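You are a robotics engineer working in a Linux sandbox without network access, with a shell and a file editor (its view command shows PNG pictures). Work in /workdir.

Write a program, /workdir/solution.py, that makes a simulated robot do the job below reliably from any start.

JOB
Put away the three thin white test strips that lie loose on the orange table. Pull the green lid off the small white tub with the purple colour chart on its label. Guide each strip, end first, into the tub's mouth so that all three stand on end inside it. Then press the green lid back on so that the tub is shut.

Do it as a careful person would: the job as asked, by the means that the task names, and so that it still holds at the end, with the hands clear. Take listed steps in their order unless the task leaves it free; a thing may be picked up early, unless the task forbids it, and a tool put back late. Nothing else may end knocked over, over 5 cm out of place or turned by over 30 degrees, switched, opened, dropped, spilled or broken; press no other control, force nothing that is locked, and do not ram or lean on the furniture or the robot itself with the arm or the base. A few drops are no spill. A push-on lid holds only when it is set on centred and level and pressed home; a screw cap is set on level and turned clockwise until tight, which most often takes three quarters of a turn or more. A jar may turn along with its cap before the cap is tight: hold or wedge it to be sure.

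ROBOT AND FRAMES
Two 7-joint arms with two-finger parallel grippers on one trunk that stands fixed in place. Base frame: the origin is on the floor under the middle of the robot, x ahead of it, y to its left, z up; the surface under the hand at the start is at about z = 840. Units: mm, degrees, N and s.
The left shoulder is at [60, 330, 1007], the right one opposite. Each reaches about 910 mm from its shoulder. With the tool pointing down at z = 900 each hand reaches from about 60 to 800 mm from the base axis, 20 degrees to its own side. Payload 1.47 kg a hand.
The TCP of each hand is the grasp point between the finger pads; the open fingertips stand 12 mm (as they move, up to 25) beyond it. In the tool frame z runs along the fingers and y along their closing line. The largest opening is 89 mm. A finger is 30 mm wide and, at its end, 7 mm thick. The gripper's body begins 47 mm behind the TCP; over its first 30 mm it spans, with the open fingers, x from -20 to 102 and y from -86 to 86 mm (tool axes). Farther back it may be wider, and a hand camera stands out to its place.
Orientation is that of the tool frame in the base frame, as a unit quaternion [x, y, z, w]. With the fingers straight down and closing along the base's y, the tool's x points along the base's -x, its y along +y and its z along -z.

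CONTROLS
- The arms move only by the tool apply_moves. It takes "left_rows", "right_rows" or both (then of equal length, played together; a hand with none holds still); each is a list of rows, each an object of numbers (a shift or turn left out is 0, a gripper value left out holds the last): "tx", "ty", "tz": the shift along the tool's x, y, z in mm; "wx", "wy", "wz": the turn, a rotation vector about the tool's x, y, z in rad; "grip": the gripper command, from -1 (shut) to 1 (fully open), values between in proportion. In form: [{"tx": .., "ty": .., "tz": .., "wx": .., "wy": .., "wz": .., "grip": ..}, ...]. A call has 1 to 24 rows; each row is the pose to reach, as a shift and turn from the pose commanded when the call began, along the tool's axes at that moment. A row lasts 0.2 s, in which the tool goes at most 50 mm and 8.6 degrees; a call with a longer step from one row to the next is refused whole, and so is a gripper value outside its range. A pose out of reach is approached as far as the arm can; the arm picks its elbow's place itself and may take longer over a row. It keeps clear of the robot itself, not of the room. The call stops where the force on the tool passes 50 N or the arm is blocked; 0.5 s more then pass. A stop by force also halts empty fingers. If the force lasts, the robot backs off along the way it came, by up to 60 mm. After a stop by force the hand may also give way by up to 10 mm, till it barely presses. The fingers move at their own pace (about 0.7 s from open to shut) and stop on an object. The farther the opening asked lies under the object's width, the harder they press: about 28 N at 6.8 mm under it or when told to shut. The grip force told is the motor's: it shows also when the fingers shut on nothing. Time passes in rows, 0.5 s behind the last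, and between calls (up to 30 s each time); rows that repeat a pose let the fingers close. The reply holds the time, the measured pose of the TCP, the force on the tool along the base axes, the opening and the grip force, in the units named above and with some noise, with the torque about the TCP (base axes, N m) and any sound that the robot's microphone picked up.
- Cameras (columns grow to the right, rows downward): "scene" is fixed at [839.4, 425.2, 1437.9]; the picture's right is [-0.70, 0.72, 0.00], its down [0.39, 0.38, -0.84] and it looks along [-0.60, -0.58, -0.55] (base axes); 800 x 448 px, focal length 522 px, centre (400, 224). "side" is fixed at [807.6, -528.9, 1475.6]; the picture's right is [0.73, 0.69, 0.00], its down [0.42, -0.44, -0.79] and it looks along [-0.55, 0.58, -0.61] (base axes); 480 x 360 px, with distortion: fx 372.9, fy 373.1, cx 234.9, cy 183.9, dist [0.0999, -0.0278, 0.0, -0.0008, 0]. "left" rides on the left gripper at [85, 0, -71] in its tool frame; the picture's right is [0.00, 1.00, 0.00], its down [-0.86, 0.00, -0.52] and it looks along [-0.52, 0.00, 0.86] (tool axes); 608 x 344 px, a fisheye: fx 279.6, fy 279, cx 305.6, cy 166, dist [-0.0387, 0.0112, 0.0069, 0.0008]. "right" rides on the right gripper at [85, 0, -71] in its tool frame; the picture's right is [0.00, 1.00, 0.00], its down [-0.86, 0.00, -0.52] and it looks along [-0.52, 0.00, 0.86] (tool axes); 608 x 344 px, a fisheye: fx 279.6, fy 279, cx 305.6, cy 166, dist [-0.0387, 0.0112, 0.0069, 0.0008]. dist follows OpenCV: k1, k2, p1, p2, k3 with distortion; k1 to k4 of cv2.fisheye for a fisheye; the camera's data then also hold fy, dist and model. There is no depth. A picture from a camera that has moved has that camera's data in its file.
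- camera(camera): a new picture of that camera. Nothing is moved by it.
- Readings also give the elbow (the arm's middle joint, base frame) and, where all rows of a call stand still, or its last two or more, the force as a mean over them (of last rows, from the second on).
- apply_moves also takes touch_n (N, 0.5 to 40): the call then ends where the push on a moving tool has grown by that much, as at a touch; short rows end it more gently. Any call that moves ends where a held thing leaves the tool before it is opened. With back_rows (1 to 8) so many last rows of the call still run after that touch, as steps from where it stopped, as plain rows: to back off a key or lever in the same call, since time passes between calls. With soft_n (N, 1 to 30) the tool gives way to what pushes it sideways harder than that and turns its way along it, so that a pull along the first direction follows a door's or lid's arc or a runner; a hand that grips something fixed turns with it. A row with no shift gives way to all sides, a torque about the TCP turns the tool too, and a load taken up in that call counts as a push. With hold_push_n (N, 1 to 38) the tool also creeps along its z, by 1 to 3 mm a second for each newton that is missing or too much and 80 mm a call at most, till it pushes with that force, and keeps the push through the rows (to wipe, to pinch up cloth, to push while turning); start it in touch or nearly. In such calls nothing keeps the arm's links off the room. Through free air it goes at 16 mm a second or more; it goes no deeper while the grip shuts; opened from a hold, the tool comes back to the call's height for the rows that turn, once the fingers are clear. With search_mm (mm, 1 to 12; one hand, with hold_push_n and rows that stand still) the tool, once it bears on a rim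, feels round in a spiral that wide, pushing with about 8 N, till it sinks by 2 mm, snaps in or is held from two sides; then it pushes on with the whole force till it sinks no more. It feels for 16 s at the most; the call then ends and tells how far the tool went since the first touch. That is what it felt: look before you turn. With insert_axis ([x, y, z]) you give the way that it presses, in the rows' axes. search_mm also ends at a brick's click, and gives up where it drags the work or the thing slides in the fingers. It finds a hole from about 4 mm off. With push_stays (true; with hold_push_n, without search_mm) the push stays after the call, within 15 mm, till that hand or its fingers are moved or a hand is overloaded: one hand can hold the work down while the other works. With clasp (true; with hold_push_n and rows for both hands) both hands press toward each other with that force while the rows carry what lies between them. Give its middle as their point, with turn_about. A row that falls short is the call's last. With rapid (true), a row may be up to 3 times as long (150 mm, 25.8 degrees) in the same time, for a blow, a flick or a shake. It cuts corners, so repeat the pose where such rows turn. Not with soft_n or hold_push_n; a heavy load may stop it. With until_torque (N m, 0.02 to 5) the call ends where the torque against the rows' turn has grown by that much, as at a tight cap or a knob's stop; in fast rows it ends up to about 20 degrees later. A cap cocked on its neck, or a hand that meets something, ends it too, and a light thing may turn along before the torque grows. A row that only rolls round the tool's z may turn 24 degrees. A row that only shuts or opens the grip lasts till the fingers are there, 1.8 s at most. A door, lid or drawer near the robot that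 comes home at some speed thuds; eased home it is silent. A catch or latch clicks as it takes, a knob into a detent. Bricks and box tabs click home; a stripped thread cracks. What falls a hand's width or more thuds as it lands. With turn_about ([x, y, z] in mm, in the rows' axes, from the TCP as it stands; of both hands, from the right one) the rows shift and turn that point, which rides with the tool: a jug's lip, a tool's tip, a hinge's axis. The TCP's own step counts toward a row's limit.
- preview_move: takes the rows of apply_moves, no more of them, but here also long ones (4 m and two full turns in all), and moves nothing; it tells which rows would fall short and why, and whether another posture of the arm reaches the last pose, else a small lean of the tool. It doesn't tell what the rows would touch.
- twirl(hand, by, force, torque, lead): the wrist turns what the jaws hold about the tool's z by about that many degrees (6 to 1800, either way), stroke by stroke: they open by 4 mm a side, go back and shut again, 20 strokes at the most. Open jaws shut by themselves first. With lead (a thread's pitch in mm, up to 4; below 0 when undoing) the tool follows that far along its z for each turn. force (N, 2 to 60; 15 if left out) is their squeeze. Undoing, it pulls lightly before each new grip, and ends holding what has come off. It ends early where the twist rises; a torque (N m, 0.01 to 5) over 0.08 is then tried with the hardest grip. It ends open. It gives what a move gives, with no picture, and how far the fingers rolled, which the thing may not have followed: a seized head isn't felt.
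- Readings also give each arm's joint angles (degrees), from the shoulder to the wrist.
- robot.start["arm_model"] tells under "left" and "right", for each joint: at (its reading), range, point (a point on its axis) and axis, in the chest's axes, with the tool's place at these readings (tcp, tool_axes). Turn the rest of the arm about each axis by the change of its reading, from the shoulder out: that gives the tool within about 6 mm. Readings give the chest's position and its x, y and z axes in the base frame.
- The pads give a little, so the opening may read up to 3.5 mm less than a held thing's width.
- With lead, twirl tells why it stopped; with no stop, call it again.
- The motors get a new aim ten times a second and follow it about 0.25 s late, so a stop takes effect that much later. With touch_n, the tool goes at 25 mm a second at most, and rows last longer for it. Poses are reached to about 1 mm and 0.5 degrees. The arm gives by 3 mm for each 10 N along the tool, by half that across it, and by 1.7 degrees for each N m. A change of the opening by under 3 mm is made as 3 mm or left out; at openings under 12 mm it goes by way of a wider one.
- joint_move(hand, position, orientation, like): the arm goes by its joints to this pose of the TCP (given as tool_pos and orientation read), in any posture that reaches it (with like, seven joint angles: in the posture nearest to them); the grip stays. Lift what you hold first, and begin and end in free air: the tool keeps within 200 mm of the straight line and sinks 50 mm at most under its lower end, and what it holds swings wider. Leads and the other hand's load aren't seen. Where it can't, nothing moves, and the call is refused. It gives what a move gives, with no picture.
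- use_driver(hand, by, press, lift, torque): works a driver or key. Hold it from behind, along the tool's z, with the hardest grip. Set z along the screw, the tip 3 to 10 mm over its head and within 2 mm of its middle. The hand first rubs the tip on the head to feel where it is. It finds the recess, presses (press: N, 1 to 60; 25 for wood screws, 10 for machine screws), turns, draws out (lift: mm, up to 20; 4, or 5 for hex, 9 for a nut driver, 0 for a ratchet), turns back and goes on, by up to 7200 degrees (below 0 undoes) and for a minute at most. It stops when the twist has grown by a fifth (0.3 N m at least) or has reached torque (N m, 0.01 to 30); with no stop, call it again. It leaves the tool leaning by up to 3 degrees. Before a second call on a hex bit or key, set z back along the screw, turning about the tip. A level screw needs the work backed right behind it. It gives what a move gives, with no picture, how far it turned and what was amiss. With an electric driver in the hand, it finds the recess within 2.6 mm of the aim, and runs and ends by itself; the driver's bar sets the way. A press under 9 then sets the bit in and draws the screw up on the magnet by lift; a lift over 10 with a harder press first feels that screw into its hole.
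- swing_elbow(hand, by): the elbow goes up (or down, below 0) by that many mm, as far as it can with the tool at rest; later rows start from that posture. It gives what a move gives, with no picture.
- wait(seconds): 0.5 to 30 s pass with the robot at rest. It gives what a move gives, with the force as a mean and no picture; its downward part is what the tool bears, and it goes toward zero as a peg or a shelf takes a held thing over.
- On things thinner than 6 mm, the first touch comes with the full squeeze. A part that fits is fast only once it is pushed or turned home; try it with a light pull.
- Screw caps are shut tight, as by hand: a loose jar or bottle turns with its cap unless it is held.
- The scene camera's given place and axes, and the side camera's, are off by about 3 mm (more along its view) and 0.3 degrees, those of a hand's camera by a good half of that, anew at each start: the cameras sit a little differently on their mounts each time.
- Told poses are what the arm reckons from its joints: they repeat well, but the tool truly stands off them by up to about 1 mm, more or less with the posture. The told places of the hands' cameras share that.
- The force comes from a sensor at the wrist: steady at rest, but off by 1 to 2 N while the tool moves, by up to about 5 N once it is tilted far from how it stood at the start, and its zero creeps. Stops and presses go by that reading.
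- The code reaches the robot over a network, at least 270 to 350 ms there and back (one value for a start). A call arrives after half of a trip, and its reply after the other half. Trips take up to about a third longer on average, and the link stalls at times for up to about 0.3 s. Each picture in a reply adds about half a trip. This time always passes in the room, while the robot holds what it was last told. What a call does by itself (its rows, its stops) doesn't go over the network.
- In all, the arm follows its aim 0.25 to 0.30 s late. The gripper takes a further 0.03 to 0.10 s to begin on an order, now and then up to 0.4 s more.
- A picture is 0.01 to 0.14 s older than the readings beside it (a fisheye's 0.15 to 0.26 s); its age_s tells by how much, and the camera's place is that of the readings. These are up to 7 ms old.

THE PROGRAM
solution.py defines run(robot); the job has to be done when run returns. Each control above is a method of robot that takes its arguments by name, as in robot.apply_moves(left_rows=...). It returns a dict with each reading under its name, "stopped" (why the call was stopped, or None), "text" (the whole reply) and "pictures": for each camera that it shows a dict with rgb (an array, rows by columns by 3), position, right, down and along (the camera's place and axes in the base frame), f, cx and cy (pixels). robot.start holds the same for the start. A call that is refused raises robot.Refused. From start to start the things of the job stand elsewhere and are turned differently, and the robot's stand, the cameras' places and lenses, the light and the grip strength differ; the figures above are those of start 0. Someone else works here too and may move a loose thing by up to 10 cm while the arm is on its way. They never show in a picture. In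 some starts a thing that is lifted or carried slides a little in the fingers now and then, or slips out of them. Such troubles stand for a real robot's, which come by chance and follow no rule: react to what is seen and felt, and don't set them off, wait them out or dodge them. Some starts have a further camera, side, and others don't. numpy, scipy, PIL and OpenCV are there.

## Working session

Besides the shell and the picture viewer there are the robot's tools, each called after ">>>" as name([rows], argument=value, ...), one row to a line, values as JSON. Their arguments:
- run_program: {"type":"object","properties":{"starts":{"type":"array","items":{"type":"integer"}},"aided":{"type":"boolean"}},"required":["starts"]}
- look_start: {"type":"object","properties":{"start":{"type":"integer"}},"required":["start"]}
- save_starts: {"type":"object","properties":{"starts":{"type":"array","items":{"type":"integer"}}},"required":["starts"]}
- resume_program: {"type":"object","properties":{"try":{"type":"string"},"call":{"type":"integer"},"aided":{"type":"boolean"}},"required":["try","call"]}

Start 0 reads:
time_s: 0.0
left_tool_pos: [363.8, 144.6, 1181.0]
left_orientation: [0.0, 1.0, 0.001, -0.001]
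left_ft_force: [0.0, 0.0, 0.0]
left_wrist_torque: [0.0, 0.0, 0.0]
left_opening: 88.8
left_finger_force: 0.1
left_joint angles: [66.7, -22.1, -25.5, 100.6, -9.4, 99.6, -138.7]
left_elbow: [55.0, 400.0, 1295.9]
right_tool_pos: [349.9, -175.2, 1240.6]
right_orientation: [0.0, 1.0, 0.001, 0.0]
right_ft_force: [0.0, 0.0, 0.0]
right_wrist_torque: [0.0, 0.0, 0.0]
right_opening: 88.8
right_finger_force: 0.0
right_joint angles: [70.9, -22.8, -28.1, 89.2, -11.2, 110.7, -139.3]
right_elbow: [60.0, -405.1, 1295.1]
chest position: [0.1, -0.1, 1006.9]
chest axes: [[1.0, -0.0002, 0.0], [0.0002, 1.0, 0.0], [0.0, 0.0, 1.0]]
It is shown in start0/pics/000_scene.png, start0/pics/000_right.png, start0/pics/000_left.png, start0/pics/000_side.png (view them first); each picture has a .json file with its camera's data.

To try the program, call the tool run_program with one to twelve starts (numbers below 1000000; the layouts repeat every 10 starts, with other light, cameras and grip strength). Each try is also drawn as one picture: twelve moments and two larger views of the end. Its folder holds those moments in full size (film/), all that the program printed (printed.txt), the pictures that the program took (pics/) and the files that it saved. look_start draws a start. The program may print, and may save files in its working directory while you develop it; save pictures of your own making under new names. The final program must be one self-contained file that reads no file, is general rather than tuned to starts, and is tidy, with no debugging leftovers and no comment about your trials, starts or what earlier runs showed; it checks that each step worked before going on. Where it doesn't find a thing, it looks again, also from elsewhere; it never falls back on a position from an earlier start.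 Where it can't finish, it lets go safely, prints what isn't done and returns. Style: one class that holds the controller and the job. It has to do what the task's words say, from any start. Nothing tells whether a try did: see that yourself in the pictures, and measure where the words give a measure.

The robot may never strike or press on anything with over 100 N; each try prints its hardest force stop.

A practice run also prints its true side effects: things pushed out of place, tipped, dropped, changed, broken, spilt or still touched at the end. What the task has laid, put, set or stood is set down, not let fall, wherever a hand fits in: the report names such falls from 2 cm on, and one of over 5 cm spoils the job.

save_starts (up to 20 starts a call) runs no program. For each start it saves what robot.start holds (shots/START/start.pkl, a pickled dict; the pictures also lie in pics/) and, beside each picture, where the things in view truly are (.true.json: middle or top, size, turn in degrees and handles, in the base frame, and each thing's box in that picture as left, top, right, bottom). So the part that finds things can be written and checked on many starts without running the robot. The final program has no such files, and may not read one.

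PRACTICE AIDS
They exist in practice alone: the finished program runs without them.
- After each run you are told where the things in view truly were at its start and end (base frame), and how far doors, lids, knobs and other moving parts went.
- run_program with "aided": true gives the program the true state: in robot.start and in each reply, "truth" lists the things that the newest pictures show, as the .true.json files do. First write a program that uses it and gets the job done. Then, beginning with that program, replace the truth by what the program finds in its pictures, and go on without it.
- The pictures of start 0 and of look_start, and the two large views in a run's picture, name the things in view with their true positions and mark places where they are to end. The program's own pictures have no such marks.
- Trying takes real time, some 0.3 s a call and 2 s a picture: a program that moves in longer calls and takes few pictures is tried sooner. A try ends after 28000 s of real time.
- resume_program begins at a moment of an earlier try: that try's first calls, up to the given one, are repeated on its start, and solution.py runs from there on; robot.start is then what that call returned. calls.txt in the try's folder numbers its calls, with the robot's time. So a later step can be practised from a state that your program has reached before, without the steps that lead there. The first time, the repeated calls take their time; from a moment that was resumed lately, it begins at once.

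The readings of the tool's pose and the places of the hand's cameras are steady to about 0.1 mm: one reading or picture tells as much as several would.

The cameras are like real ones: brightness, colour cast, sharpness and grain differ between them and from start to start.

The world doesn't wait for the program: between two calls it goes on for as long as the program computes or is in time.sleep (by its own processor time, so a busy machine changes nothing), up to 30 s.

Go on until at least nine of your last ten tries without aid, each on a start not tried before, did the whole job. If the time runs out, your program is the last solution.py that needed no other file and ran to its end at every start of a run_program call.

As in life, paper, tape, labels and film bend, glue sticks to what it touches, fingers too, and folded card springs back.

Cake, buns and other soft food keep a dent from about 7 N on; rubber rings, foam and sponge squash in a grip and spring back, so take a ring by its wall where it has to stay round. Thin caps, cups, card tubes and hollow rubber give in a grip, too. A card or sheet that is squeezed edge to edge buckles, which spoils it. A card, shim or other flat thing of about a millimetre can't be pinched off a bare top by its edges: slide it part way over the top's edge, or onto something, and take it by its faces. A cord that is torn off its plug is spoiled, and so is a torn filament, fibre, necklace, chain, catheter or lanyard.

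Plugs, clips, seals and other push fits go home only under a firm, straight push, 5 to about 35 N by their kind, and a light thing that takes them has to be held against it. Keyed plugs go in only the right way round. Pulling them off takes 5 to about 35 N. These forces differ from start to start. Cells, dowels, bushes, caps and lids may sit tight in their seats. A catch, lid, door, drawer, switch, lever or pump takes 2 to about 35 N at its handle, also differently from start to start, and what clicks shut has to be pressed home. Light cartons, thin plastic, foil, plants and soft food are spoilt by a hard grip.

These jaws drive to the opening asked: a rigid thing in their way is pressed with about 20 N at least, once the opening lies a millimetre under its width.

```bash
cd /workdir; ls -laR . | head -50; for f in start0/pics/*.json; do echo $f; cat $f; echo; done; nproc; free -g; python3 -c "import cv2, numpy, scipy; print(cv2.__version__, numpy.__version__, scipy.__version__)"
```

```text
.:
total 16
drwxr-xr-x  4 agent agent 4096 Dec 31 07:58 .
drwxr-xr-x 22 root  root  4096 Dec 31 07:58 ..
drwxr-xr-x  2 agent agent 4096 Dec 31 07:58 pics
drwxr-xr-x  3 agent agent 4096 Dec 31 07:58 start0

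./pics:
total 8
drwxr-xr-x 2 agent agent 4096 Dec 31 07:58 .
drwxr-xr-x 4 agent agent 4096 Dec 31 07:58 ..

./start0:
total 12
drwxr-xr-x 3 agent agent 4096 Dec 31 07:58 .
drwxr-xr-x 4 agent agent 4096 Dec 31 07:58 ..
drwxr-xr-x 2 agent agent 4096 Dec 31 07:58 pics

./start0/pics:
total 1404
drwxr-xr-x 2 agent agent   4096 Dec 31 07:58 .
drwxr-xr-x 3 agent agent   4096 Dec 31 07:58 ..
-rw-r--r-- 1 agent agent    265 Jan  1  1970 000_left.json
-rw-r--r-- 1 agent agent 312074 Jan  1  1970 000_left.png
-rw-r--r-- 1 agent agent    271 Jan  1  1970 000_right.json
-rw-r--r-- 1 agent agent 286814 Jan  1  1970 000_right.png
-rw-r--r-- 1 agent agent    195 Jan  1  1970 000_scene.json
-rw-r--r-- 1 agent agent 514774 Jan  1  1970 000_scene.png
-rw-r--r-- 1 agent agent    271 Jan  1  1970 000_side.json
-rw-r--r-- 1 agent agent 289550 Jan  1  1970 000_side.png
start0/pics/000_left.json
{"position": [278.6, 145.6, 1251.8], "right": [0.0, 1.0, 0.0011], "down": [0.8565, -0.0006, 0.5162], "along": [0.5162, 0.001, -0.8565], "f": 279.6, "cx": 305.6, "cy": 166.0, "fy": 279.0, "dist": [-0.0387, 0.0112, 0.0069, 0.0008], "model": "fisheye", "age_s": 0.218}
start0/pics/000_right.json
{"position": [266.0, -175.1, 1311.1], "right": [-0.0007, 1.0, 0.0013], "down": [0.8557, -0.0001, 0.5175], "along": [0.5175, 0.0015, -0.8557], "f": 279.6, "cx": 305.6, "cy": 166.0, "fy": 279.0, "dist": [-0.0387, 0.0112, 0.0069, 0.0008], "model": "fisheye", "age_s": 0.218}
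start0/pics/000_scene.json
{"position": [839.4, 425.2, 1437.9], "right": [-0.698, 0.7161, 0.0], "down": [0.3934, 0.3834, -0.8356], "along": [-0.5984, -0.5832, -0.5493], "f": 521.6, "cx": 400.0, "cy": 224.0, "age_s": 0.063}
start0/pics/000_side.json
{"position": [807.6, -528.9, 1475.6], "right": [0.7261, 0.6875, 0.0], "down": [0.4189, -0.4424, -0.793], "along": [-0.5452, 0.5758, -0.6092], "f": 372.9, "cx": 234.9, "cy": 183.9, "fy": 373.1, "dist": [0.0999, -0.0278, 0.0, -0.0008, 0], "model": "radial", "age_s": 0.078}
2
               total        used        free      shared  buff/cache   available
Mem:               3           0           3           0           0           3
Swap:              0           0           0
4.12.0 2.3.5 1.16.1
```

View /workdir/start0/pics/000_scene.png

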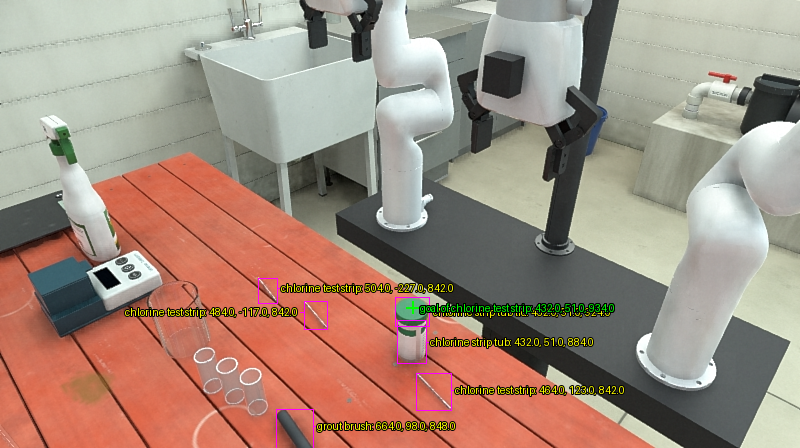

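View /workdir/start0/pics/000_right.png

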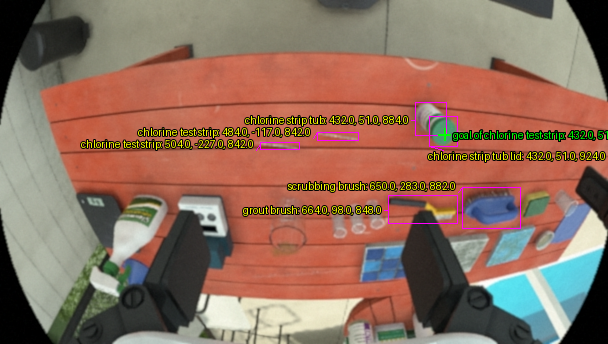

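View /workdir/start0/pics/000_left.png

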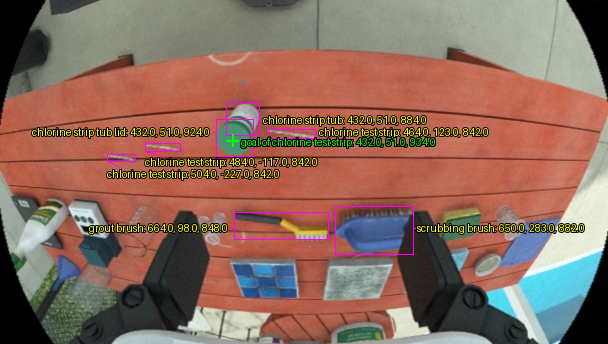

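View /workdir/start0/pics/000_side.png

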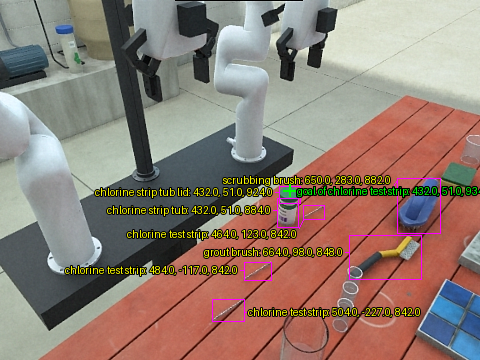

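>>> save_starts(starts=[0,1,2,3,4,5,6,7,8,9,10,11,12,13,14,15,16,17,18,19])

```text
shots/0: start.pkl, pics/000_scene.true.json, pics/000_right.true.json, pics/000_left.true.json, pics/000_side.true.json
shots/1: start.pkl, pics/000_scene.true.json, pics/000_right.true.json, pics/000_left.true.json, pics/000_side.true.json
shots/2: start.pkl, pics/000_scene.true.json, pics/000_right.true.json, pics/000_left.true.json, pics/000_side.true.json
shots/3: start.pkl, pics/000_scene.true.json, pics/000_right.true.json, pics/000_left.true.json, pics/000_side.true.json
shots/4: start.pkl, pics/000_scene.true.json, pics/000_right.true.json, pics/000_left.true.json, pics/000_side.true.json
shots/5: start.pkl, pics/000_scene.true.json, pics/000_right.true.json, pics/000_left.true.json, pics/000_side.true.json
shots/6: start.pkl, pics/000_scene.true.json, pics/000_right.true.json, pics/000_left.true.json, pics/000_side.true.json
shots/7: start.pkl, pics/000_scene.true.json, pics/000_right.true.json, pics/000_left.true.json, pics/000_side.true.json
shots/8: start.pkl, pics/000_scene.true.json, pics/000_right.true.json, pics/000_left.true.json, pics/000_side.true.json
shots/9: start.pkl, pics/000_scene.true.json, pics/000_right.true.json, pics/000_left.true.json, pics/000_side.true.json
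shots/10: start.pkl, pics/000_scene.true.json, pics/000_right.true.json, pics/000_left.true.json, pics/000_side.true.json
shots/11: start.pkl, pics/000_scene.true.json, pics/000_right.true.json, pics/000_left.true.json, pics/000_side.true.json
shots/12: start.pkl, pics/000_scene.true.json, pics/000_right.true.json, pics/000_left.true.json, pics/000_side.true.json
shots/13: start.pkl, pics/000_scene.true.json, pics/000_right.true.json, pics/000_left.true.json, pics/000_side.true.json
shots/14: start.pkl, pics/000_scene.true.json, pics/000_right.true.json, pics/000_left.true.json, pics/000_side.true.json
shots/15: start.pkl, pics/000_scene.true.json, pics/000_right.true.json, pics/000_left.true.json, pics/000_side.true.json
shots/16: start.pkl, pics/000_scene.true.json, pics/000_right.true.json, pics/000_left.true.json, pics/000_side.true.json
shots/17: start.pkl, pics/000_scene.true.json, pics/000_right.true.json, pics/000_left.true.json, pics/000_side.true.json
shots/18: start.pkl, pics/000_scene.true.json, pics/000_right.true.json, pics/000_left.true.json, pics/000_side.true.json
shots/19: start.pkl, pics/000_scene.true.json, pics/000_right.true.json, pics/000_left.true.json, pics/000_side.true.json
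```

```bash
cd /workdir; ls shots/0 shots/0/pics; cat shots/0/pics/000_left.true.json; echo; python3 -c "
import pickle
d=pickle.load(open('shots/0/start.pkl','rb'))
for k,v in d.items():
    if k=='pictures':
        for n,p in v.items(): print(n,{a:(b.shape if a=='rgb' else b) for a,b in p.items()})
    else: print(k,':',v)
"
```

```text
shots/0:
pics
start.pkl

shots/0/pics:
000_left.json
000_left.png
000_left.true.json
000_right.json
000_right.png
000_right.true.json
000_scene.json
000_scene.png
000_scene.true.json
000_side.json
000_side.png
000_side.true.json
{"time_s": 0.0, "things": [{"name": "chlorine strip tub", "centre": [432.0, 51.0, 884.0], "size": [42.0, 42.0, 88.0], "yaw": -18.0, "tilt": 0, "foot_top_z": [840.0, 928.0], "box": [226, 103, 259, 135]}, {"name": "chlorine test strip", "centre": [464.0, 123.0, 842.0], "size": [5.0, 13.0, 74.0], "yaw": -10.0, "tilt": 90, "foot_top_z": [840.0, 845.0], "box": [269, 129, 315, 138]}, {"name": "chlorine test strip", "centre": [484.0, -117.0, 842.0], "size": [5.0, 13.0, 74.0], "yaw": 170.0, "tilt": 90, "foot_top_z": [840.0, 845.0], "box": [145, 143, 180, 151]}, {"name": "chlorine test strip", "centre": [504.0, -227.0, 842.0], "size": [5.0, 13.0, 74.0], "yaw": -10.0, "tilt": 90, "foot_top_z": [840.0, 845.0], "box": [107, 154, 135, 161]}, {"name": "chlorine strip tub lid", "centre": [432.0, 51.0, 924.0], "size": [48.0, 47.0, 13.0], "yaw": -18.0, "tilt": 0, "foot_top_z": [918.0, 931.0], "box": [216, 119, 253, 156]}, {"name": "scrubbing brush", "centre": [650.0, 283.0, 882.0], "size": [163.0, 63.0, 84.0], "yaw": -86.0, "tilt": 0, "foot_top_z": [840.0, 924.0], "handles": [[649.0, 293.0, 915.0]], "box": [335, 206, 413, 254]}, {"name": "grout brush", "centre": [664.0, 98.0, 848.0], "size": [184.0, 16.0, 72.0], "yaw": -90.0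, "tilt": 90, "foot_top_z": [840.0, 856.0], "handles": [[642.0, 52.0, 848.0]], "box": [234, 212, 328, 239]}]}
stopped : None
text : time_s: 0.0
left_tool_pos: [363.8, 144.6, 1181.0]
left_orientation: [0.0, 1.0, 0.001, -0.001]
left_ft_force: [0.0, 0.0, 0.0]
left_wrist_torque: [0.0, 0.0, 0.0]
left_opening: 88.8
left_finger_force: 0.1
left_joint angles: [66.7, -22.1, -25.5, 100.6, -9.4, 99.6, -138.7]
left_elbow: [55.0, 400.0, 1295.9]
right_tool_pos: [349.9, -175.2, 1240.6]
right_orientation: [0.0, 1.0, 0.001, 0.0]
right_ft_force: [0.0, 0.0, 0.0]
right_wrist_torque: [0.0, 0.0, 0.0]
right_opening: 88.8
right_finger_force: 0.0
right_joint angles: [70.9, -22.8, -28.1, 89.2, -11.2, 110.7, -139.3]
right_elbow: [60.0, -405.1, 1295.1]
chest position: [0.1, -0.1, 1006.9]
chest axes: [[1.0, -0.0002, 0.0], [0.0002, 1.0, 0.0], [0.0, 0.0, 1.0]]
time_s : 0.0
left_tool_pos : [363.8, 144.6, 1181.0]
left_orientation : [0.0, 1.0, 0.001, -0.001]
left_ft_force : [0.0, 0.0, 0.0]
left_wrist_torque : [0.0, 0.0, 0.0]
left_opening : 88.8
left_finger_force : 0.1
left_joint angles : [66.7, -22.1, -25.5, 100.6, -9.4, 99.6, -138.7]
left_elbow : [55.0, 400.0, 1295.9]
right_tool_pos : [349.9, -175.2, 1240.6]
right_orientation : [0.0, 1.0, 0.001, 0.0]
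right_ft_force : [0.0, 0.0, 0.0]
right_wrist_torque : [0.0, 0.0, 0.0]
right_opening : 88.8
right_finger_force : 0.0
right_joint angles : [70.9, -22.8, -28.1, 89.2, -11.2, 110.7, -139.3]
right_elbow : [60.0, -405.1, 1295.1]
chest position : [0.1, -0.1, 1006.9]
chest axes : [[1.0, -0.0002, 0.0], [0.0002, 1.0, 0.0], [0.0, 0.0, 1.0]]
scene {'position': array([ 839.4,  425.2, 1437.9]), 'right': array([-0.698 ,  0.7161,  0.    ]), 'down': array([ 0.3934,  0.3834, -0.8356]), 'along': array([-0.5984, -0.5832, -0.5493]), 'f': 521.6, 'cx': 400.0, 'cy': 224.0, 'age_s': 0.063, 'rgb': (448, 800, 3)}
right {'position': array([ 266. , -175.1, 1311.1]), 'right': array([-7.0e-04,  1.0e+00,  1.3e-03]), 'down': array([ 8.557e-01, -1.000e-04,  5.175e-01]), 'along': array([ 0.5175,  0.0015, -0.8557]), 'f': 279.6, 'cx': 305.6, 'cy': 166.0, 'fy': 279.0, 'dist': array([-0.0387,  0.0112,  0.0069,  0.0008]), 'model': 'fisheye', 'age_s': 0.218, 'rgb': (344, 608, 3)}
left {'position': array([ 278.6,  145.6, 1251.8]), 'right': array([0.    , 1.    , 0.0011]), 'down': array([ 8.565e-01, -6.000e-04,  5.162e-01]), 'along': array([ 0.5162,  0.001 , -0.8565]), 'f': 279.6, 'cx': 305.6, 'cy': 166.0, 'fy': 279.0, 'dist': array([-0.0387,  0.0112,  0.0069,  0.0008]), 'model': 'fisheye', 'age_s': 0.218, 'rgb': (344, 608, 3)}
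side {'position': array([ 807.6, -528.9, 1475.6]), 'right': array([0.7261, 0.6875, 0.    ]), 'down': array([ 0.4189, -0.4424, -0.793 ]), 'along': array([-0.5452,  0.5758, -0.6092]), 'f': 372.9, 'cx': 234.9, 'cy': 183.9, 'fy': 373.1, 'dist': array([ 0.0999, -0.0278,  0.    , -0.0008,  0.    ]), 'model': 'radial', 'age_s': 0.078, 'rgb': (360, 480, 3)}
arm_model : {'left': {'at': [66.73, -22.15, -25.5, 100.56, -9.45, 99.59, -138.68], 'range': [[-175.0, 175.0], [-116.0, 118.0], [-175.0, 175.0], [-3.0, 181.0], [-175.0, 175.0], [-95.0, 178.0], [-175.0, 175.0]], 'point': [[60.0, 330.0, 0.0], [60.0, 330.0, 0.0], [16.4, 431.5, 271.4], [54.5, 400.1, 289.2], [307.1, 194.9, 421.1], [307.1, 194.9, 421.1], [364.0, 144.8, 323.9]], 'axis': [[0.0, 0.0, -1.0], [0.9187, 0.395, 0.0], [0.1489, -0.3463, -0.9262], [0.6717, 0.7228, -0.1623], [-0.7407, 0.6514, -0.1647], [0.6604, 0.7509, -0.0004], [0.0016, -0.0009, 1.0]], 'slides': [False, False, False, False, False, False, False], 'tcp': [363.8, 144.9, 174.1], 'tool_axes': [[-1.0, 0.0003, 0.0016], [0.0003, 1.0, 0.0009], [-0.0016, 0.0009, -1.0]]}, 'right': {'at': [70.93, -22.8, -28.07, 89.25, -11.17, 110.72, -139.28], 'range': [[-175.0, 175.0], [-116.0, 118.0], [-175.0, 175.0], [-3.0, 181.0], [-175.0, 175.0], [-95.0, 178.0], [-175.0, 175.0]], 'point': [[60.0, -330.0, 0.0], [60.0, -330.0, 0.0], [22.9, -437.3, 270.1], [60.2, -405.0, 288.1], [292.4, -225.0, 480.4], [292.4, -225.0, 480.4], [350.0, -175.3, 383.4]], 'axis': [[0.0, 0.0, 1.0], [-0.9451, 0.3267, 0.0], [-0.1266, -0.3662, 0.9219], [-0.6922, 0.6983, 0.1823], [0.7088, 0.6102, 0.354], [-0.6528, 0.7576, 0.0011], [-0.0006, 0.001, -1.0]], 'slides': [False, False, False, False, False, False, False], 'tcp': [349.9, -175.2, 233.6], 'tool_axes': [[-1.0, -0.0005, 0.0006], [-0.0005, 1.0, 0.001], [-0.0006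, 0.001, -1.0]]}}
```

```bash
cd /workdir; python3 -c "
import pickle,json,glob
for s in range(20):
    d=pickle.load(open(f'shots/{s}/start.pkl','rb'))
    print('==',s,list(d['pictures']),d['left_tool_pos'],d['right_tool_pos'],d['chest position'],d['pictures']['scene']['position'])
    seen={}
    for f in glob.glob(f'shots/{s}/pics/*.true.json'):
        t=json.load(open(f))
        t=t if isinstance(t,list) else t.get('things',t)
        for o in t:
            o=dict(o); o.pop('box',None)
            seen[json.dumps(o)]=1
    for k in sorted(seen):
        if 'chlorine' in k : print('  ',k)
" | head -150
```

```text
== 0 ['scene', 'right', 'left', 'side'] [363.8, 144.6, 1181.0] [349.9, -175.2, 1240.6] [0.1, -0.1, 1006.9] [ 839.4  425.2 1437.9]
   {"name": "chlorine strip tub lid", "centre": [432.0, 51.0, 924.0], "size": [48.0, 47.0, 13.0], "yaw": -18.0, "tilt": 0, "foot_top_z": [918.0, 931.0]}
   {"name": "chlorine strip tub", "centre": [432.0, 51.0, 884.0], "size": [42.0, 42.0, 88.0], "yaw": -18.0, "tilt": 0, "foot_top_z": [840.0, 928.0]}
   {"name": "chlorine test strip", "centre": [464.0, 123.0, 842.0], "size": [5.0, 13.0, 74.0], "yaw": -10.0, "tilt": 90, "foot_top_z": [840.0, 845.0]}
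   {"name": "chlorine test strip", "centre": [484.0, -117.0, 842.0], "size": [5.0, 13.0, 74.0], "yaw": 170.0, "tilt": 90, "foot_top_z": [840.0, 845.0]}
   {"name": "chlorine test strip", "centre": [504.0, -227.0, 842.0], "size": [5.0, 13.0, 74.0], "yaw": -10.0, "tilt": 90, "foot_top_z": [840.0, 845.0]}
== 1 ['scene', 'right', 'left', 'side'] [352.0, 171.7, 1225.6] [380.3, -89.9, 1162.4] [-0.3, 0.1, 1007.0] [ 862.7 -168.6 1616.3]
   {"name": "chlorine strip tub lid", "centre": [377.0, 143.0, 924.0], "size": [48.0, 47.0, 13.0], "yaw": 14.0, "tilt": 0, "foot_top_z": [918.0, 931.0]}
   {"name": "chlorine strip tub", "centre": [377.0, 143.0, 884.0], "size": [42.0, 42.0, 88.0], "yaw": 14.0, "tilt": 0, "foot_top_z": [840.0, 928.0]}
   {"name": "chlorine test strip", "centre": [464.0, 173.0, 842.0], "size": [5.0, 13.0, 74.0], "yaw": -10.0, "tilt": 90, "foot_top_z": [840.0, 845.0]}
   {"name": "chlorine test strip", "centre": [484.0, -67.0, 842.0], "size": [5.0, 13.0, 74.0], "yaw": 170.0, "tilt": 90, "foot_top_z": [840.0, 845.0]}
   {"name": "chlorine test strip", "centre": [504.0, -177.0, 842.0], "size": [5.0, 13.0, 74.0], "yaw": -10.0, "tilt": 90, "foot_top_z": [840.0, 845.0]}
== 2 ['scene', 'right', 'left', 'side'] [373.7, 272.7, 1139.1] [387.0, -60.4, 1202.8] [0.1, -0.2, 1006.9] [ 950.2 -335.8 1457. ]
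   {"name": "chlorine strip tub lid", "centre": [562.0, 255.0, 924.0], "size": [48.0, 47.0, 13.0], "yaw": 66.0, "tilt": 0, "foot_top_z": [918.0, 931.0]}
   {"name": "chlorine strip tub", "centre": [562.0, 255.0, 884.0], "size": [42.0, 42.0, 88.0], "yaw": 66.0, "tilt": 0, "foot_top_z": [840.0, 928.0]}
   {"name": "chlorine test strip", "centre": [464.0, 223.0, 842.0], "size": [5.0, 13.0, 74.0], "yaw": -10.0, "tilt": 90, "foot_top_z": [840.0, 845.0]}
   {"name": "chlorine test strip", "centre": [484.0, -17.0, 842.0], "size": [5.0, 13.0, 74.0], "yaw": 170.0, "tilt": 90, "foot_top_z": [840.0, 845.0]}
   {"name": "chlorine test strip", "centre": [504.0, -127.0, 842.0], "size": [5.0, 13.0, 74.0], "yaw": -10.0, "tilt": 90, "foot_top_z": [840.0, 845.0]}
== 3 ['scene', 'right', 'left', 'side'] [381.5, 262.0, 1143.2] [381.2, -87.1, 1179.6] [0.1, -0.2, 1006.9] [ 894.8 -104.2 1546.8]
   {"name": "chlorine strip tub lid", "centre": [423.0, 147.0, 924.0], "size": [48.0, 47.0, 13.0], "yaw": -121.0, "tilt": 0, "foot_top_z": [918.0, 931.0]}
   {"name": "chlorine strip tub", "centre": [423.0, 147.0, 884.0], "size": [42.0, 42.0, 88.0], "yaw": -121.0, "tilt": 0, "foot_top_z": [840.0, 928.0]}
   {"name": "chlorine test strip", "centre": [414.0, 223.0, 842.0], "size": [5.0, 13.0, 74.0], "yaw": -10.0, "tilt": 90, "foot_top_z": [840.0, 845.0]}
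   {"name": "chlorine test strip", "centre": [434.0, -17.0, 842.0], "size": [5.0, 13.0, 74.0], "yaw": 170.0, "tilt": 90, "foot_top_z": [840.0, 845.0]}
   {"name": "chlorine test strip", "centre": [454.0, -127.0, 842.0], "size": [5.0, 13.0, 74.0], "yaw": -10.0, "tilt": 90, "foot_top_z": [840.0, 845.0]}
== 4 ['scene', 'right', 'left', 'side'] [377.2, 268.6, 1245.5] [383.4, -80.2, 1172.1] [-0.0, 0.1, 1007.0] [  -6.5  418.1 1637.9]
   {"name": "chlorine strip tub lid", "centre": [457.0, 150.0, 924.0], "size": [48.0, 47.0, 13.0], "yaw": 166.0, "tilt": 0, "foot_top_z": [918.0, 931.0]}
   {"name": "chlorine strip tub", "centre": [457.0, 150.0, 884.0], "size": [42.0, 42.0, 88.0], "yaw": 166.0, "tilt": 0, "foot_top_z": [840.0, 928.0]}
   {"name": "chlorine test strip", "centre": [464.0, 223.0, 842.0], "size": [5.0, 13.0, 74.0], "yaw": -10.0, "tilt": 90, "foot_top_z": [840.0, 845.0]}
   {"name": "chlorine test strip", "centre": [484.0, -17.0, 842.0], "size": [5.0, 13.0, 74.0], "yaw": 170.0, "tilt": 90, "foot_top_z": [840.0, 845.0]}
   {"name": "chlorine test strip", "centre": [504.0, -127.0, 842.0], "size": [5.0, 13.0, 74.0], "yaw": -10.0, "tilt": 90, "foot_top_z": [840.0, 845.0]}
== 5 ['scene', 'right', 'left', 'side'] [353.6, 169.2, 1190.2] [376.7, -106.9, 1146.9] [0.1, -0.1, 1007.1] [1063.3 -269.7 1917.3]
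   {"name": "chlorine strip tub lid", "centre": [360.0, 186.0, 924.0], "size": [48.0, 47.0, 13.0], "yaw": -45.0, "tilt": 0, "foot_top_z": [918.0, 931.0]}
   {"name": "chlorine strip tub", "centre": [360.0, 186.0, 884.0], "size": [42.0, 42.0, 88.0], "yaw": -45.0, "tilt": 0, "foot_top_z": [840.0, 928.0]}
   {"name": "chlorine test strip", "centre": [464.0, 123.0, 842.0], "size": [5.0, 13.0, 74.0], "yaw": -10.0, "tilt": 90, "foot_top_z": [840.0, 845.0]}
   {"name": "chlorine test strip", "centre": [484.0, -117.0, 842.0], "size": [5.0, 13.0, 74.0], "yaw": 170.0, "tilt": 90, "foot_top_z": [840.0, 845.0]}
   {"name": "chlorine test strip", "centre": [504.0, -227.0, 842.0], "size": [5.0, 13.0, 74.0], "yaw": -10.0, "tilt": 90, "foot_top_z": [840.0, 845.0]}
== 6 ['scene', 'right', 'left', 'side'] [337.3, 199.0, 1165.3] [383.3, -81.5, 1177.8] [0.1, -0.1, 1007.0] [ 850.8 -247.2 1574.5]
   {"name": "chlorine strip tub lid", "centre": [386.0, 123.0, 924.0], "size": [48.0, 47.0, 13.0], "yaw": -117.0, "tilt": 0, "foot_top_z": [918.0, 931.0]}
   {"name": "chlorine strip tub", "centre": [386.0, 123.0, 884.0], "size": [42.0, 42.0, 88.0], "yaw": -117.0, "tilt": 0, "foot_top_z": [840.0, 928.0]}
   {"name": "chlorine test strip", "centre": [464.0, 223.0, 842.0], "size": [5.0, 13.0, 74.0], "yaw": -10.0, "tilt": 90, "foot_top_z": [840.0, 845.0]}
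   {"name": "chlorine test strip", "centre": [484.0, -17.0, 842.0], "size": [5.0, 13.0, 74.0], "yaw": 170.0, "tilt": 90, "foot_top_z": [840.0, 845.0]}
   {"name": "chlorine test strip", "centre": [504.0, -127.0, 842.0], "size": [5.0, 13.0, 74.0], "yaw": -10.0, "tilt": 90, "foot_top_z": [840.0, 845.0]}
== 7 ['scene', 'right', 'left', 'side'] [339.7, 194.6, 1239.7] [319.0, -28.4, 1241.3] [0.1, 0.2, 1007.3] [ 577.4  581.  1603.5]
   {"name": "chlorine strip tub lid", "centre": [568.0, 258.0, 924.0], "size": [48.0, 47.0, 13.0], "yaw": -9.0, "tilt": 0, "foot_top_z": [918.0, 931.0]}
   {"name": "chlorine strip tub", "centre": [568.0, 258.0, 884.0], "size": [42.0, 42.0, 88.0], "yaw": -9.0, "tilt": 0, "foot_top_z": [840.0, 928.0]}
   {"name": "chlorine test strip", "centre": [464.0, 173.0, 842.0], "size": [5.0, 13.0, 74.0], "yaw": -10.0, "tilt": 90, "foot_top_z": [840.0, 845.0]}
   {"name": "chlorine test strip", "centre": [484.0, -67.0, 842.0], "size": [5.0, 13.0, 74.0], "yaw": 170.0, "tilt": 90, "foot_top_z": [840.0, 845.0]}
   {"name": "chlorine test strip", "centre": [504.0, -177.0, 842.0], "size": [5.0, 13.0, 74.0], "yaw": -10.0, "tilt": 90, "foot_top_z": [840.0, 845.0]}
== 8 ['scene', 'right', 'left', 'side'] [296.7, 255.7, 1246.0] [390.7, -23.7, 1172.6] [0.0, 0.0, 1006.9] [ 913.7  -38.9 1699.3]
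   {"name": "chlorine strip tub", "centre": [613.0, 315.0, 884.0], "size": [42.0, 42.0, 88.0], "yaw": 126.0, "tilt": 0, "foot_top_z": [840.0, 928.0]}
   {"name": "chlorine test strip", "centre": [514.0, 223.0, 842.0], "size": [5.0, 13.0, 74.0], "yaw": -10.0, "tilt": 90, "foot_top_z": [840.0, 845.0]}
   {"name": "chlorine test strip", "centre": [534.0, -17.0, 842.0], "size": [5.0, 13.0, 74.0], "yaw": 170.0, "tilt": 90, "foot_top_z": [840.0, 845.0]}
   {"name": "chlorine test strip", "centre": [554.0, -127.0, 842.0], "size": [5.0, 13.0, 74.0], "yaw": -10.0, "tilt": 90, "foot_top_z": [840.0, 845.0]}
== 9 ['scene', 'right', 'left', 'side'] [330.7, 209.6, 1157.7] [381.2, -89.4, 1220.7] [0.1, -0.2, 1006.9] [ 908.8 -165.2 1542.9]
   {"name": "chlorine strip tub lid", "centre": [495.0, 91.0, 924.0], "size": [48.0, 47.0, 13.0], "yaw": 80.0, "tilt": 0, "foot_top_z": [918.0, 931.0]}
   {"name": "chlorine strip tub", "centre": [495.0, 91.0, 884.0], "size": [42.0, 42.0, 88.0], "yaw": 80.0, "tilt": 0, "foot_top_z": [840.0, 928.0]}
   {"name": "chlorine test strip", "centre": [414.0, 173.0, 842.0], "size": [5.0, 13.0, 74.0], "yaw": -10.0, "tilt": 90, "foot_top_z": [840.0, 845.0]}
   {"name": "chlorine test strip", "centre": [434.0, -67.0, 842.0], "size": [5.0, 13.0, 74.0], "yaw": 170.0, "tilt": 90, "foot_top_z": [840.0, 845.0]}
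   {"name": "chlorine test strip", "centre": [454.0, -177.0, 842.0], "size": [5.0, 13.0, 74.0], "yaw": -10.0, "tilt": 90, "foot_top_z": [840.0, 845.0]}
== 10 ['scene', 'right', 'left', 'side'] [348.5, 177.9, 1230.4] [361.8, -149.6, 1209.6] [-0.1, 0.2, 1007.1] [1148.  -246.8 1840.5]
   {"name": "chlorine strip tub lid", "centre": [432.0, 51.0, 924.0], "size": [48.0, 47.0, 13.0], "yaw": -18.0, "tilt": 0, "foot_top_z": [918.0, 931.0]}
   {"name": "chlorine strip tub", "centre": [432.0, 51.0, 884.0], "size": [42.0, 42.0, 88.0], "yaw": -18.0, "tilt": 0, "foot_top_z": [840.0, 928.0]}
   {"name": "chlorine test strip", "centre": [464.0, 123.0, 842.0], "size": [5.0, 13.0, 74.0], "yaw": -10.0, "tilt": 90, "foot_top_z": [840.0, 845.0]}
   {"name": "chlorine test strip", "centre": [484.0, -117.0, 842.0], "size": [5.0, 13.0, 74.0], "yaw": 170.0, "tilt": 90, "foot_top_z": [840.0, 845.0]}
   {"name": "chlorine test strip", "centre": [504.0, -227.0, 842.0], "size": [5.0, 13.0, 74.0], "yaw": -10.0, "tilt": 90, "foot_top_z": [840.0, 845.0]}
== 11 ['scene', 'right', 'left', 'side'] [344.8, 186.4, 1181.6] [371.7, -124.3, 1153.4] [-0.2, -0.1, 1007.1] [ 897.5 -362.1 1473.8]
   {"name": "chlorine strip tub lid", "centre": [377.0, 143.0, 924.0], "size": [48.0, 47.0, 13.0], "yaw": 14.0, "tilt": 0, "foot_top_z": [918.0, 931.0]}
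   {"name": "chlorine strip tub", "centre": [377.0, 143.0, 884.0], "size": [42.0, 42.0, 88.0], "yaw": 14.0, "tilt": 0, "foot_top_z": [840.0, 928.0]}
   {"name": "chlorine test strip", "centre": [464.0, 173.0, 842.0], "size": [5.0, 13.0, 74.0], "yaw": -10.0, "tilt": 90, "foot_top_z": [840.0, 845.0]}
   {"name": "chlorine test strip", "centre": [484.0, -67.0, 842.0], "size": [5.0, 13.0, 74.0], "yaw": 170.0, "tilt": 90, "foot_top_z": [840.0, 845.0]}
   {"name": "chlorine test strip", "centre": [504.0, -177.0, 842.0], "size": [5.0, 13.0, 74.0], "yaw": -10.0, "tilt": 90, "foot_top_z": [840.0, 845.0]}
== 12 ['scene', 'right', 'left', 'side'] [356.8, 294.7, 1155.5] [390.2, -34.8, 1181.3] [-0.0, -0.2, 1007.0] [ 905.7 -746.5 1665.4]
   {"name": "chlorine strip tub lid", "centre": [562.0, 255.0, 924.0], "size": [48.0, 47.0, 13.0], "yaw": 66.0, "tilt": 0, "foot_top_z": [918.0, 931.0]}
   {"name": "chlorine strip tub", "centre": [562.0, 255.0, 884.0], "size": [42.0, 42.0, 88.0], "yaw": 66.0, "tilt": 0, "foot_top_z": [840.0, 928.0]}
   {"name": "chlorine test strip", "centre": [464.0, 223.0, 842.0], "size": [5.0, 13.0, 74.0], "yaw": -10.0, "tilt": 90, "foot_top_z": [840.0, 845.0]}
   {"name": "chlorine test strip", "centre": [484.0, -17.0, 842.0], "size": [5.0, 13.0, 74.0], "yaw": 170.0, "tilt": 90, "foot_top_z": [840.0, 845.0]}
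   {"name": "chlorine test strip", "centre": [504.0, -127.0, 842.0], "size": [5.0, 13.0, 74.0], "yaw": -10.0, "tilt": 90, "foot_top_z": [840.0, 845.0]}
== 13 ['scene', 'right', 'left', 'side'] [330.1, 210.8, 1148.9] [378.5, -99.5, 1154.5] [-0.1, -0.2, 1007.0] [ 823.3 -159.9 1601.7]
   {"name": "chlorine strip tub lid", "centre": [423.0, 147.0, 924.0], "size": [48.0, 47.0, 13.0], "yaw": -121.0, "tilt": 0, "foot_top_z": [918.0, 931.0]}
   {"name": "chlorine strip tub", "centre": [423.0, 147.0, 884.0], "size": [42.0, 42.0, 88.0], "yaw": -121.0, "tilt": 0, "foot_top_z": [840.0, 928.0]}
   {"name": "chlorine test strip", "centre": [414.0, 223.0, 842.0], "size": [5.0, 13.0, 74.0], "yaw": -10.0, "tilt": 90, "foot_top_z": [840.0, 845.0]}
   {"name": "chlorine test strip", "centre": [434.0, -17.0, 842.0], "size": [5.0, 13.0, 74.0], "yaw": 170.0, "tilt": 90, "foot_top_z": [840.0, 845.0]}
   {"name": "chlorine test strip", "centre": [454.0, -127.0, 842.0], "size": [5.0, 13.0, 74.0], "yaw": -10.0, "tilt": 90, "foot_top_z": [840.0, 845.0]}
== 14 ['scene', 'right', 'left', 'side'] [329.3, 212.2, 1244.3] [377.6, -104.0, 1183.4] [0.0, 0.1, 1007.1] [ 802.5  527.6 1477.8]
   {"name": "chlorine strip tub lid", "centre": [457.0, 150.0, 924.0], "size": [48.0, 47.0, 13.0], "yaw": 166.0, "tilt": 0, "foot_top_z": [918.0, 931.0]}
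   {"name": "chlorine strip tub", "centre": [457.0, 150.0, 884.0], "size": [42.0, 42.0, 88.0], "yaw": 166.0, "tilt": 0, "foot_top_z": [840.0, 928.0]}
   {"name": "chlorine test strip", "centre": [464.0, 223.0, 842.0], "size": [5.0, 13.0, 74.0], "yaw": -10.0, "tilt": 90, "foot_top_z": [840.0, 845.0]}
   {"name": "chlorine test strip", "centre": [484.0, -17.0, 842.0], "size": [5.0, 13.0, 74.0], "yaw": 170.0, "tilt": 90, "foot_top_z": [840.0, 845.0]}
   {"name": "chlorine test strip", "centre": [504.0, -127.0, 842.0], "size": [5.0, 13.0, 74.0], "yaw": -10.0, "tilt": 90, "foot_top_z": [840.0, 845.0]}
== 15 ['scene', 'right', 'left', 'side'] [375.0, 271.2, 1159.4] [380.7, -91.1, 1217.4] [0.0, 0.1, 1006.9] [ -90.4  432.2 1655. ]
   {"name": "chlorine strip tub lid", "centre": [360.0, 186.0, 924.0], "size": [48.0, 47.0, 13.0], "yaw": -45.0, "tilt": 0, "foot_top_z": [918.0, 931.0]}
   {"name": "chlorine strip tub", "centre": [360.0, 186.0, 884.0], "size": [42.0, 42.0, 88.0], "yaw": -45.0, "tilt": 0, "foot_top_z": [840.0, 928.0]}
   {"name": "chlorine test strip", "centre": [464.0, 123.0, 842.0], "size": [5.0, 13.0, 74.0], "yaw": -10.0, "tilt": 90, "foot_top_z": [840.0, 845.0]}
   {"name": "chlorine test strip", "centre": [484.0, -117.0, 842.0], "size": [5.0, 13.0, 74.0], "yaw": 170.0, "tilt": 90, "foot_top_z": [840.0, 845.0]}
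   {"name": "chlorine test strip", "centre": [504.0, -227.0, 842.0], "size": [5.0, 13.0, 74.0], "yaw": -10.0, "tilt": 90, "foot_top_z": [840.0, 845.0]}
== 16 ['scene', 'right', 'left', 'side'] [337.2, 198.5, 1241.4] [386.2, -64.3, 1145.1] [0.1, 0.0, 1006.9] [1012.6   54.4 1456.8]
   {"name": "chlorine strip tub lid", "centre": [386.0, 123.0, 924.0], "size": [48.0, 47.0, 13.0], "yaw": -117.0, "tilt": 0, "foot_top_z": [918.0, 931.0]}
   {"name": "chlorine strip tub", "centre": [386.0, 123.0, 884.0], "size": [42.0, 42.0, 88.0], "yaw": -117.0, "tilt": 0, "foot_top_z": [840.0, 928.0]}
   {"name": "chlorine test strip", "centre": [464.0, 223.0, 842.0], "size": [5.0, 13.0, 74.0], "yaw": -10.0, "tilt": 90, "foot_top_z": [840.0, 845.0]}
   {"name": "chlorine test strip", "centre": [484.0, -17.0, 842.0], "size": [5.0, 13.0, 74.0], "yaw": 170.0, "tilt": 90, "foot_top_z": [840.0, 845.0]}
   {"name": "chlorine test strip", "centre": [504.0, -127.0, 842.0], "size": [5.0, 13.0, 74.0], "yaw": -10.0, "tilt": 90, "foot_top_z": [840.0, 845.0]}
== 17 ['scene', 'right', 'left', 'side'] [309.2, 240.8, 1232.8] [313.6, -65.2, 1243.1] [0.1, -0.0, 1007.0] [ 599.8  616.8 1557.3]
   {"name": "chlorine strip tub lid", "centre": [568.0, 258.0, 924.0], "size": [48.0, 47.0, 13.0], "yaw": -9.0, "tilt": 0, "foot_top_z": [918.0, 931.0]}
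   {"name": "chlorine strip tub", "centre": [568.0, 258.0, 884.0], "size": [42.0, 42.0, 88.0], "yaw": -9.0, "tilt": 0, "foot_top_z": [840.0, 928.0]}
   {"name": "chlorine test strip", "centre": [464.0, 173.0, 842.0], "size": [5.0, 13.0, 74.0], "yaw": -10.0, "tilt": 90, "foot_top_z": [840.0, 845.0]}
   {"name": "chlorine test strip", "centre": [484.0, -67.0, 842.0], "size": [5.0, 13.0, 74.0], "yaw": 170.0, "tilt": 90, "foot_top_z": [840.0, 845.0]}
   {"name": "chlorine test strip", "centre": [504.0, -177.0, 842.0], "size": [5.0, 13.0, 74.0], "yaw": -10.0, "tilt": 90, "foot_top_z": [840.0, 845.0]}
== 18 ['scene', 'right', 'left', 'side'] [310.2, 239.7, 1183.6] [391.6, -5.5, 1172.9] [0.2, 0.0, 1007.0] [1.0201e+03 1.6000e+00 1.6163e+03]
   {"name": "chlorine strip tub lid", "centre": [613.0, 315.0, 924.0], "size": [48.0, 47.0, 13.0], "yaw": 126.0, "tilt": 0, "foot_top_z": [918.0, 931.0]}
   {"name": "chlorine strip tub", "centre": [613.0, 315.0, 884.0], "size": [42.0, 42.0, 88.0], "yaw": 126.0, "tilt": 0, "foot_top_z": [840.0, 928.0]}
   {"name": "chlorine test strip", "centre": [514.0, 223.0, 842.0], "size": [5.0, 13.0, 74.0], "yaw": -10.0, "tilt": 90, "foot_top_z": [840.0, 845.0]}
   {"name": "chlorine test strip", "centre": [534.0, -17.0, 842.0], "size": [5.0, 13.0, 74.0], "yaw": 170.0, "tilt": 90, "foot_top_z": [840.0, 845.0]}
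   {"name": "chlorine test strip", "centre": [554.0, -127.0, 842.0], "size": [5.0, 13.0, 74.0], "yaw": -10.0, "tilt": 90, "foot_top_z": [840.0, 845.0]}
== 19 ['scene', 'right', 'left', 'side'] [333.1, 205.4, 1184.0] [375.6, -110.6, 1228.4] [0.0, -0.1, 1007.2] [ 963.    55.7 1499.1]
   {"name": "chlorine strip tub lid", "centre": [495.0, 91.0, 924.0], "size": [48.0, 47.0, 13.0], "yaw": 80.0, "tilt": 0, "foot_top_z": [918.0, 931.0]}
   {"name": "chlorine strip tub", "centre": [495.0, 91.0, 884.0], "size": [42.0, 42.0, 88.0], "yaw": 80.0, "tilt": 0, "foot_top_z": [840.0, 928.0]}
   {"name": "chlorine test strip", "centre": [414.0, 173.0, 842.0], "size": [5.0, 13.0, 74.0], "yaw": -10.0, "tilt": 90, "foot_top_z": [840.0, 845.0]}
   {"name": "chlorine test strip", "centre": [434.0, -67.0, 842.0], "size": [5.0, 13.0, 74.0], "yaw": 170.0, "tilt": 90, "foot_top_z": [840.0, 845.0]}
   {"name": "chlorine test strip", "centre": [454.0, -177.0, 842.0], "size": [5.0, 13.0, 74.0], "yaw": -10.0, "tilt": 90, "foot_top_z": [840.0, 845.0]}
```

```bash
cd /workdir; mkdir -p view; cat > mont.py <<'E'
import pickle,cv2,numpy as np,sys
def mont(ims,cols):
    h=max(i.shape[0] for i in ims); w=max(i.shape[1] for i in ims)
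    rows=(len(ims)+cols-1)//cols
    M=np.zeros((rows*h,cols*w,3),np.uint8)
    for k,i in enumerate(ims):
        M[(k//cols)*h:(k//cols)*h+i.shape[0],(k%cols)*w:(k%cols)*w+i.shape[1]]=i
    return M
if __name__=='__main__':
    for cam,cols in(('left',3),('scene',2),('right',3)):
        ims=[]
        for s in range(10):
            d=pickle.load(open(f'shots/{s}/start.pkl','rb'))
            im=d['pictures'][cam]['rgb'][:,:,::-1].copy()
            cv2.putText(im,str(s),(5,25),0,1,(0,255,255),2)
            ims.append(im)
        cv2.imwrite(f'view/m_{cam}.png',mont(ims[1:] if cam!='scene' else ims[1:9],cols))
E
python3 mont.py
python3 -c "
import pickle,cv2
d=pickle.load(open('shots/0/start.pkl','rb'))
im=d['pictures']['scene']['rgb'][:,:,::-1]
cv2.imwrite('view/a.png',cv2.resize(im[260:430,240:480],None,fx=6,fy=6,interpolation=cv2.INTER_CUBIC))
"
```

```text
(no output)
```

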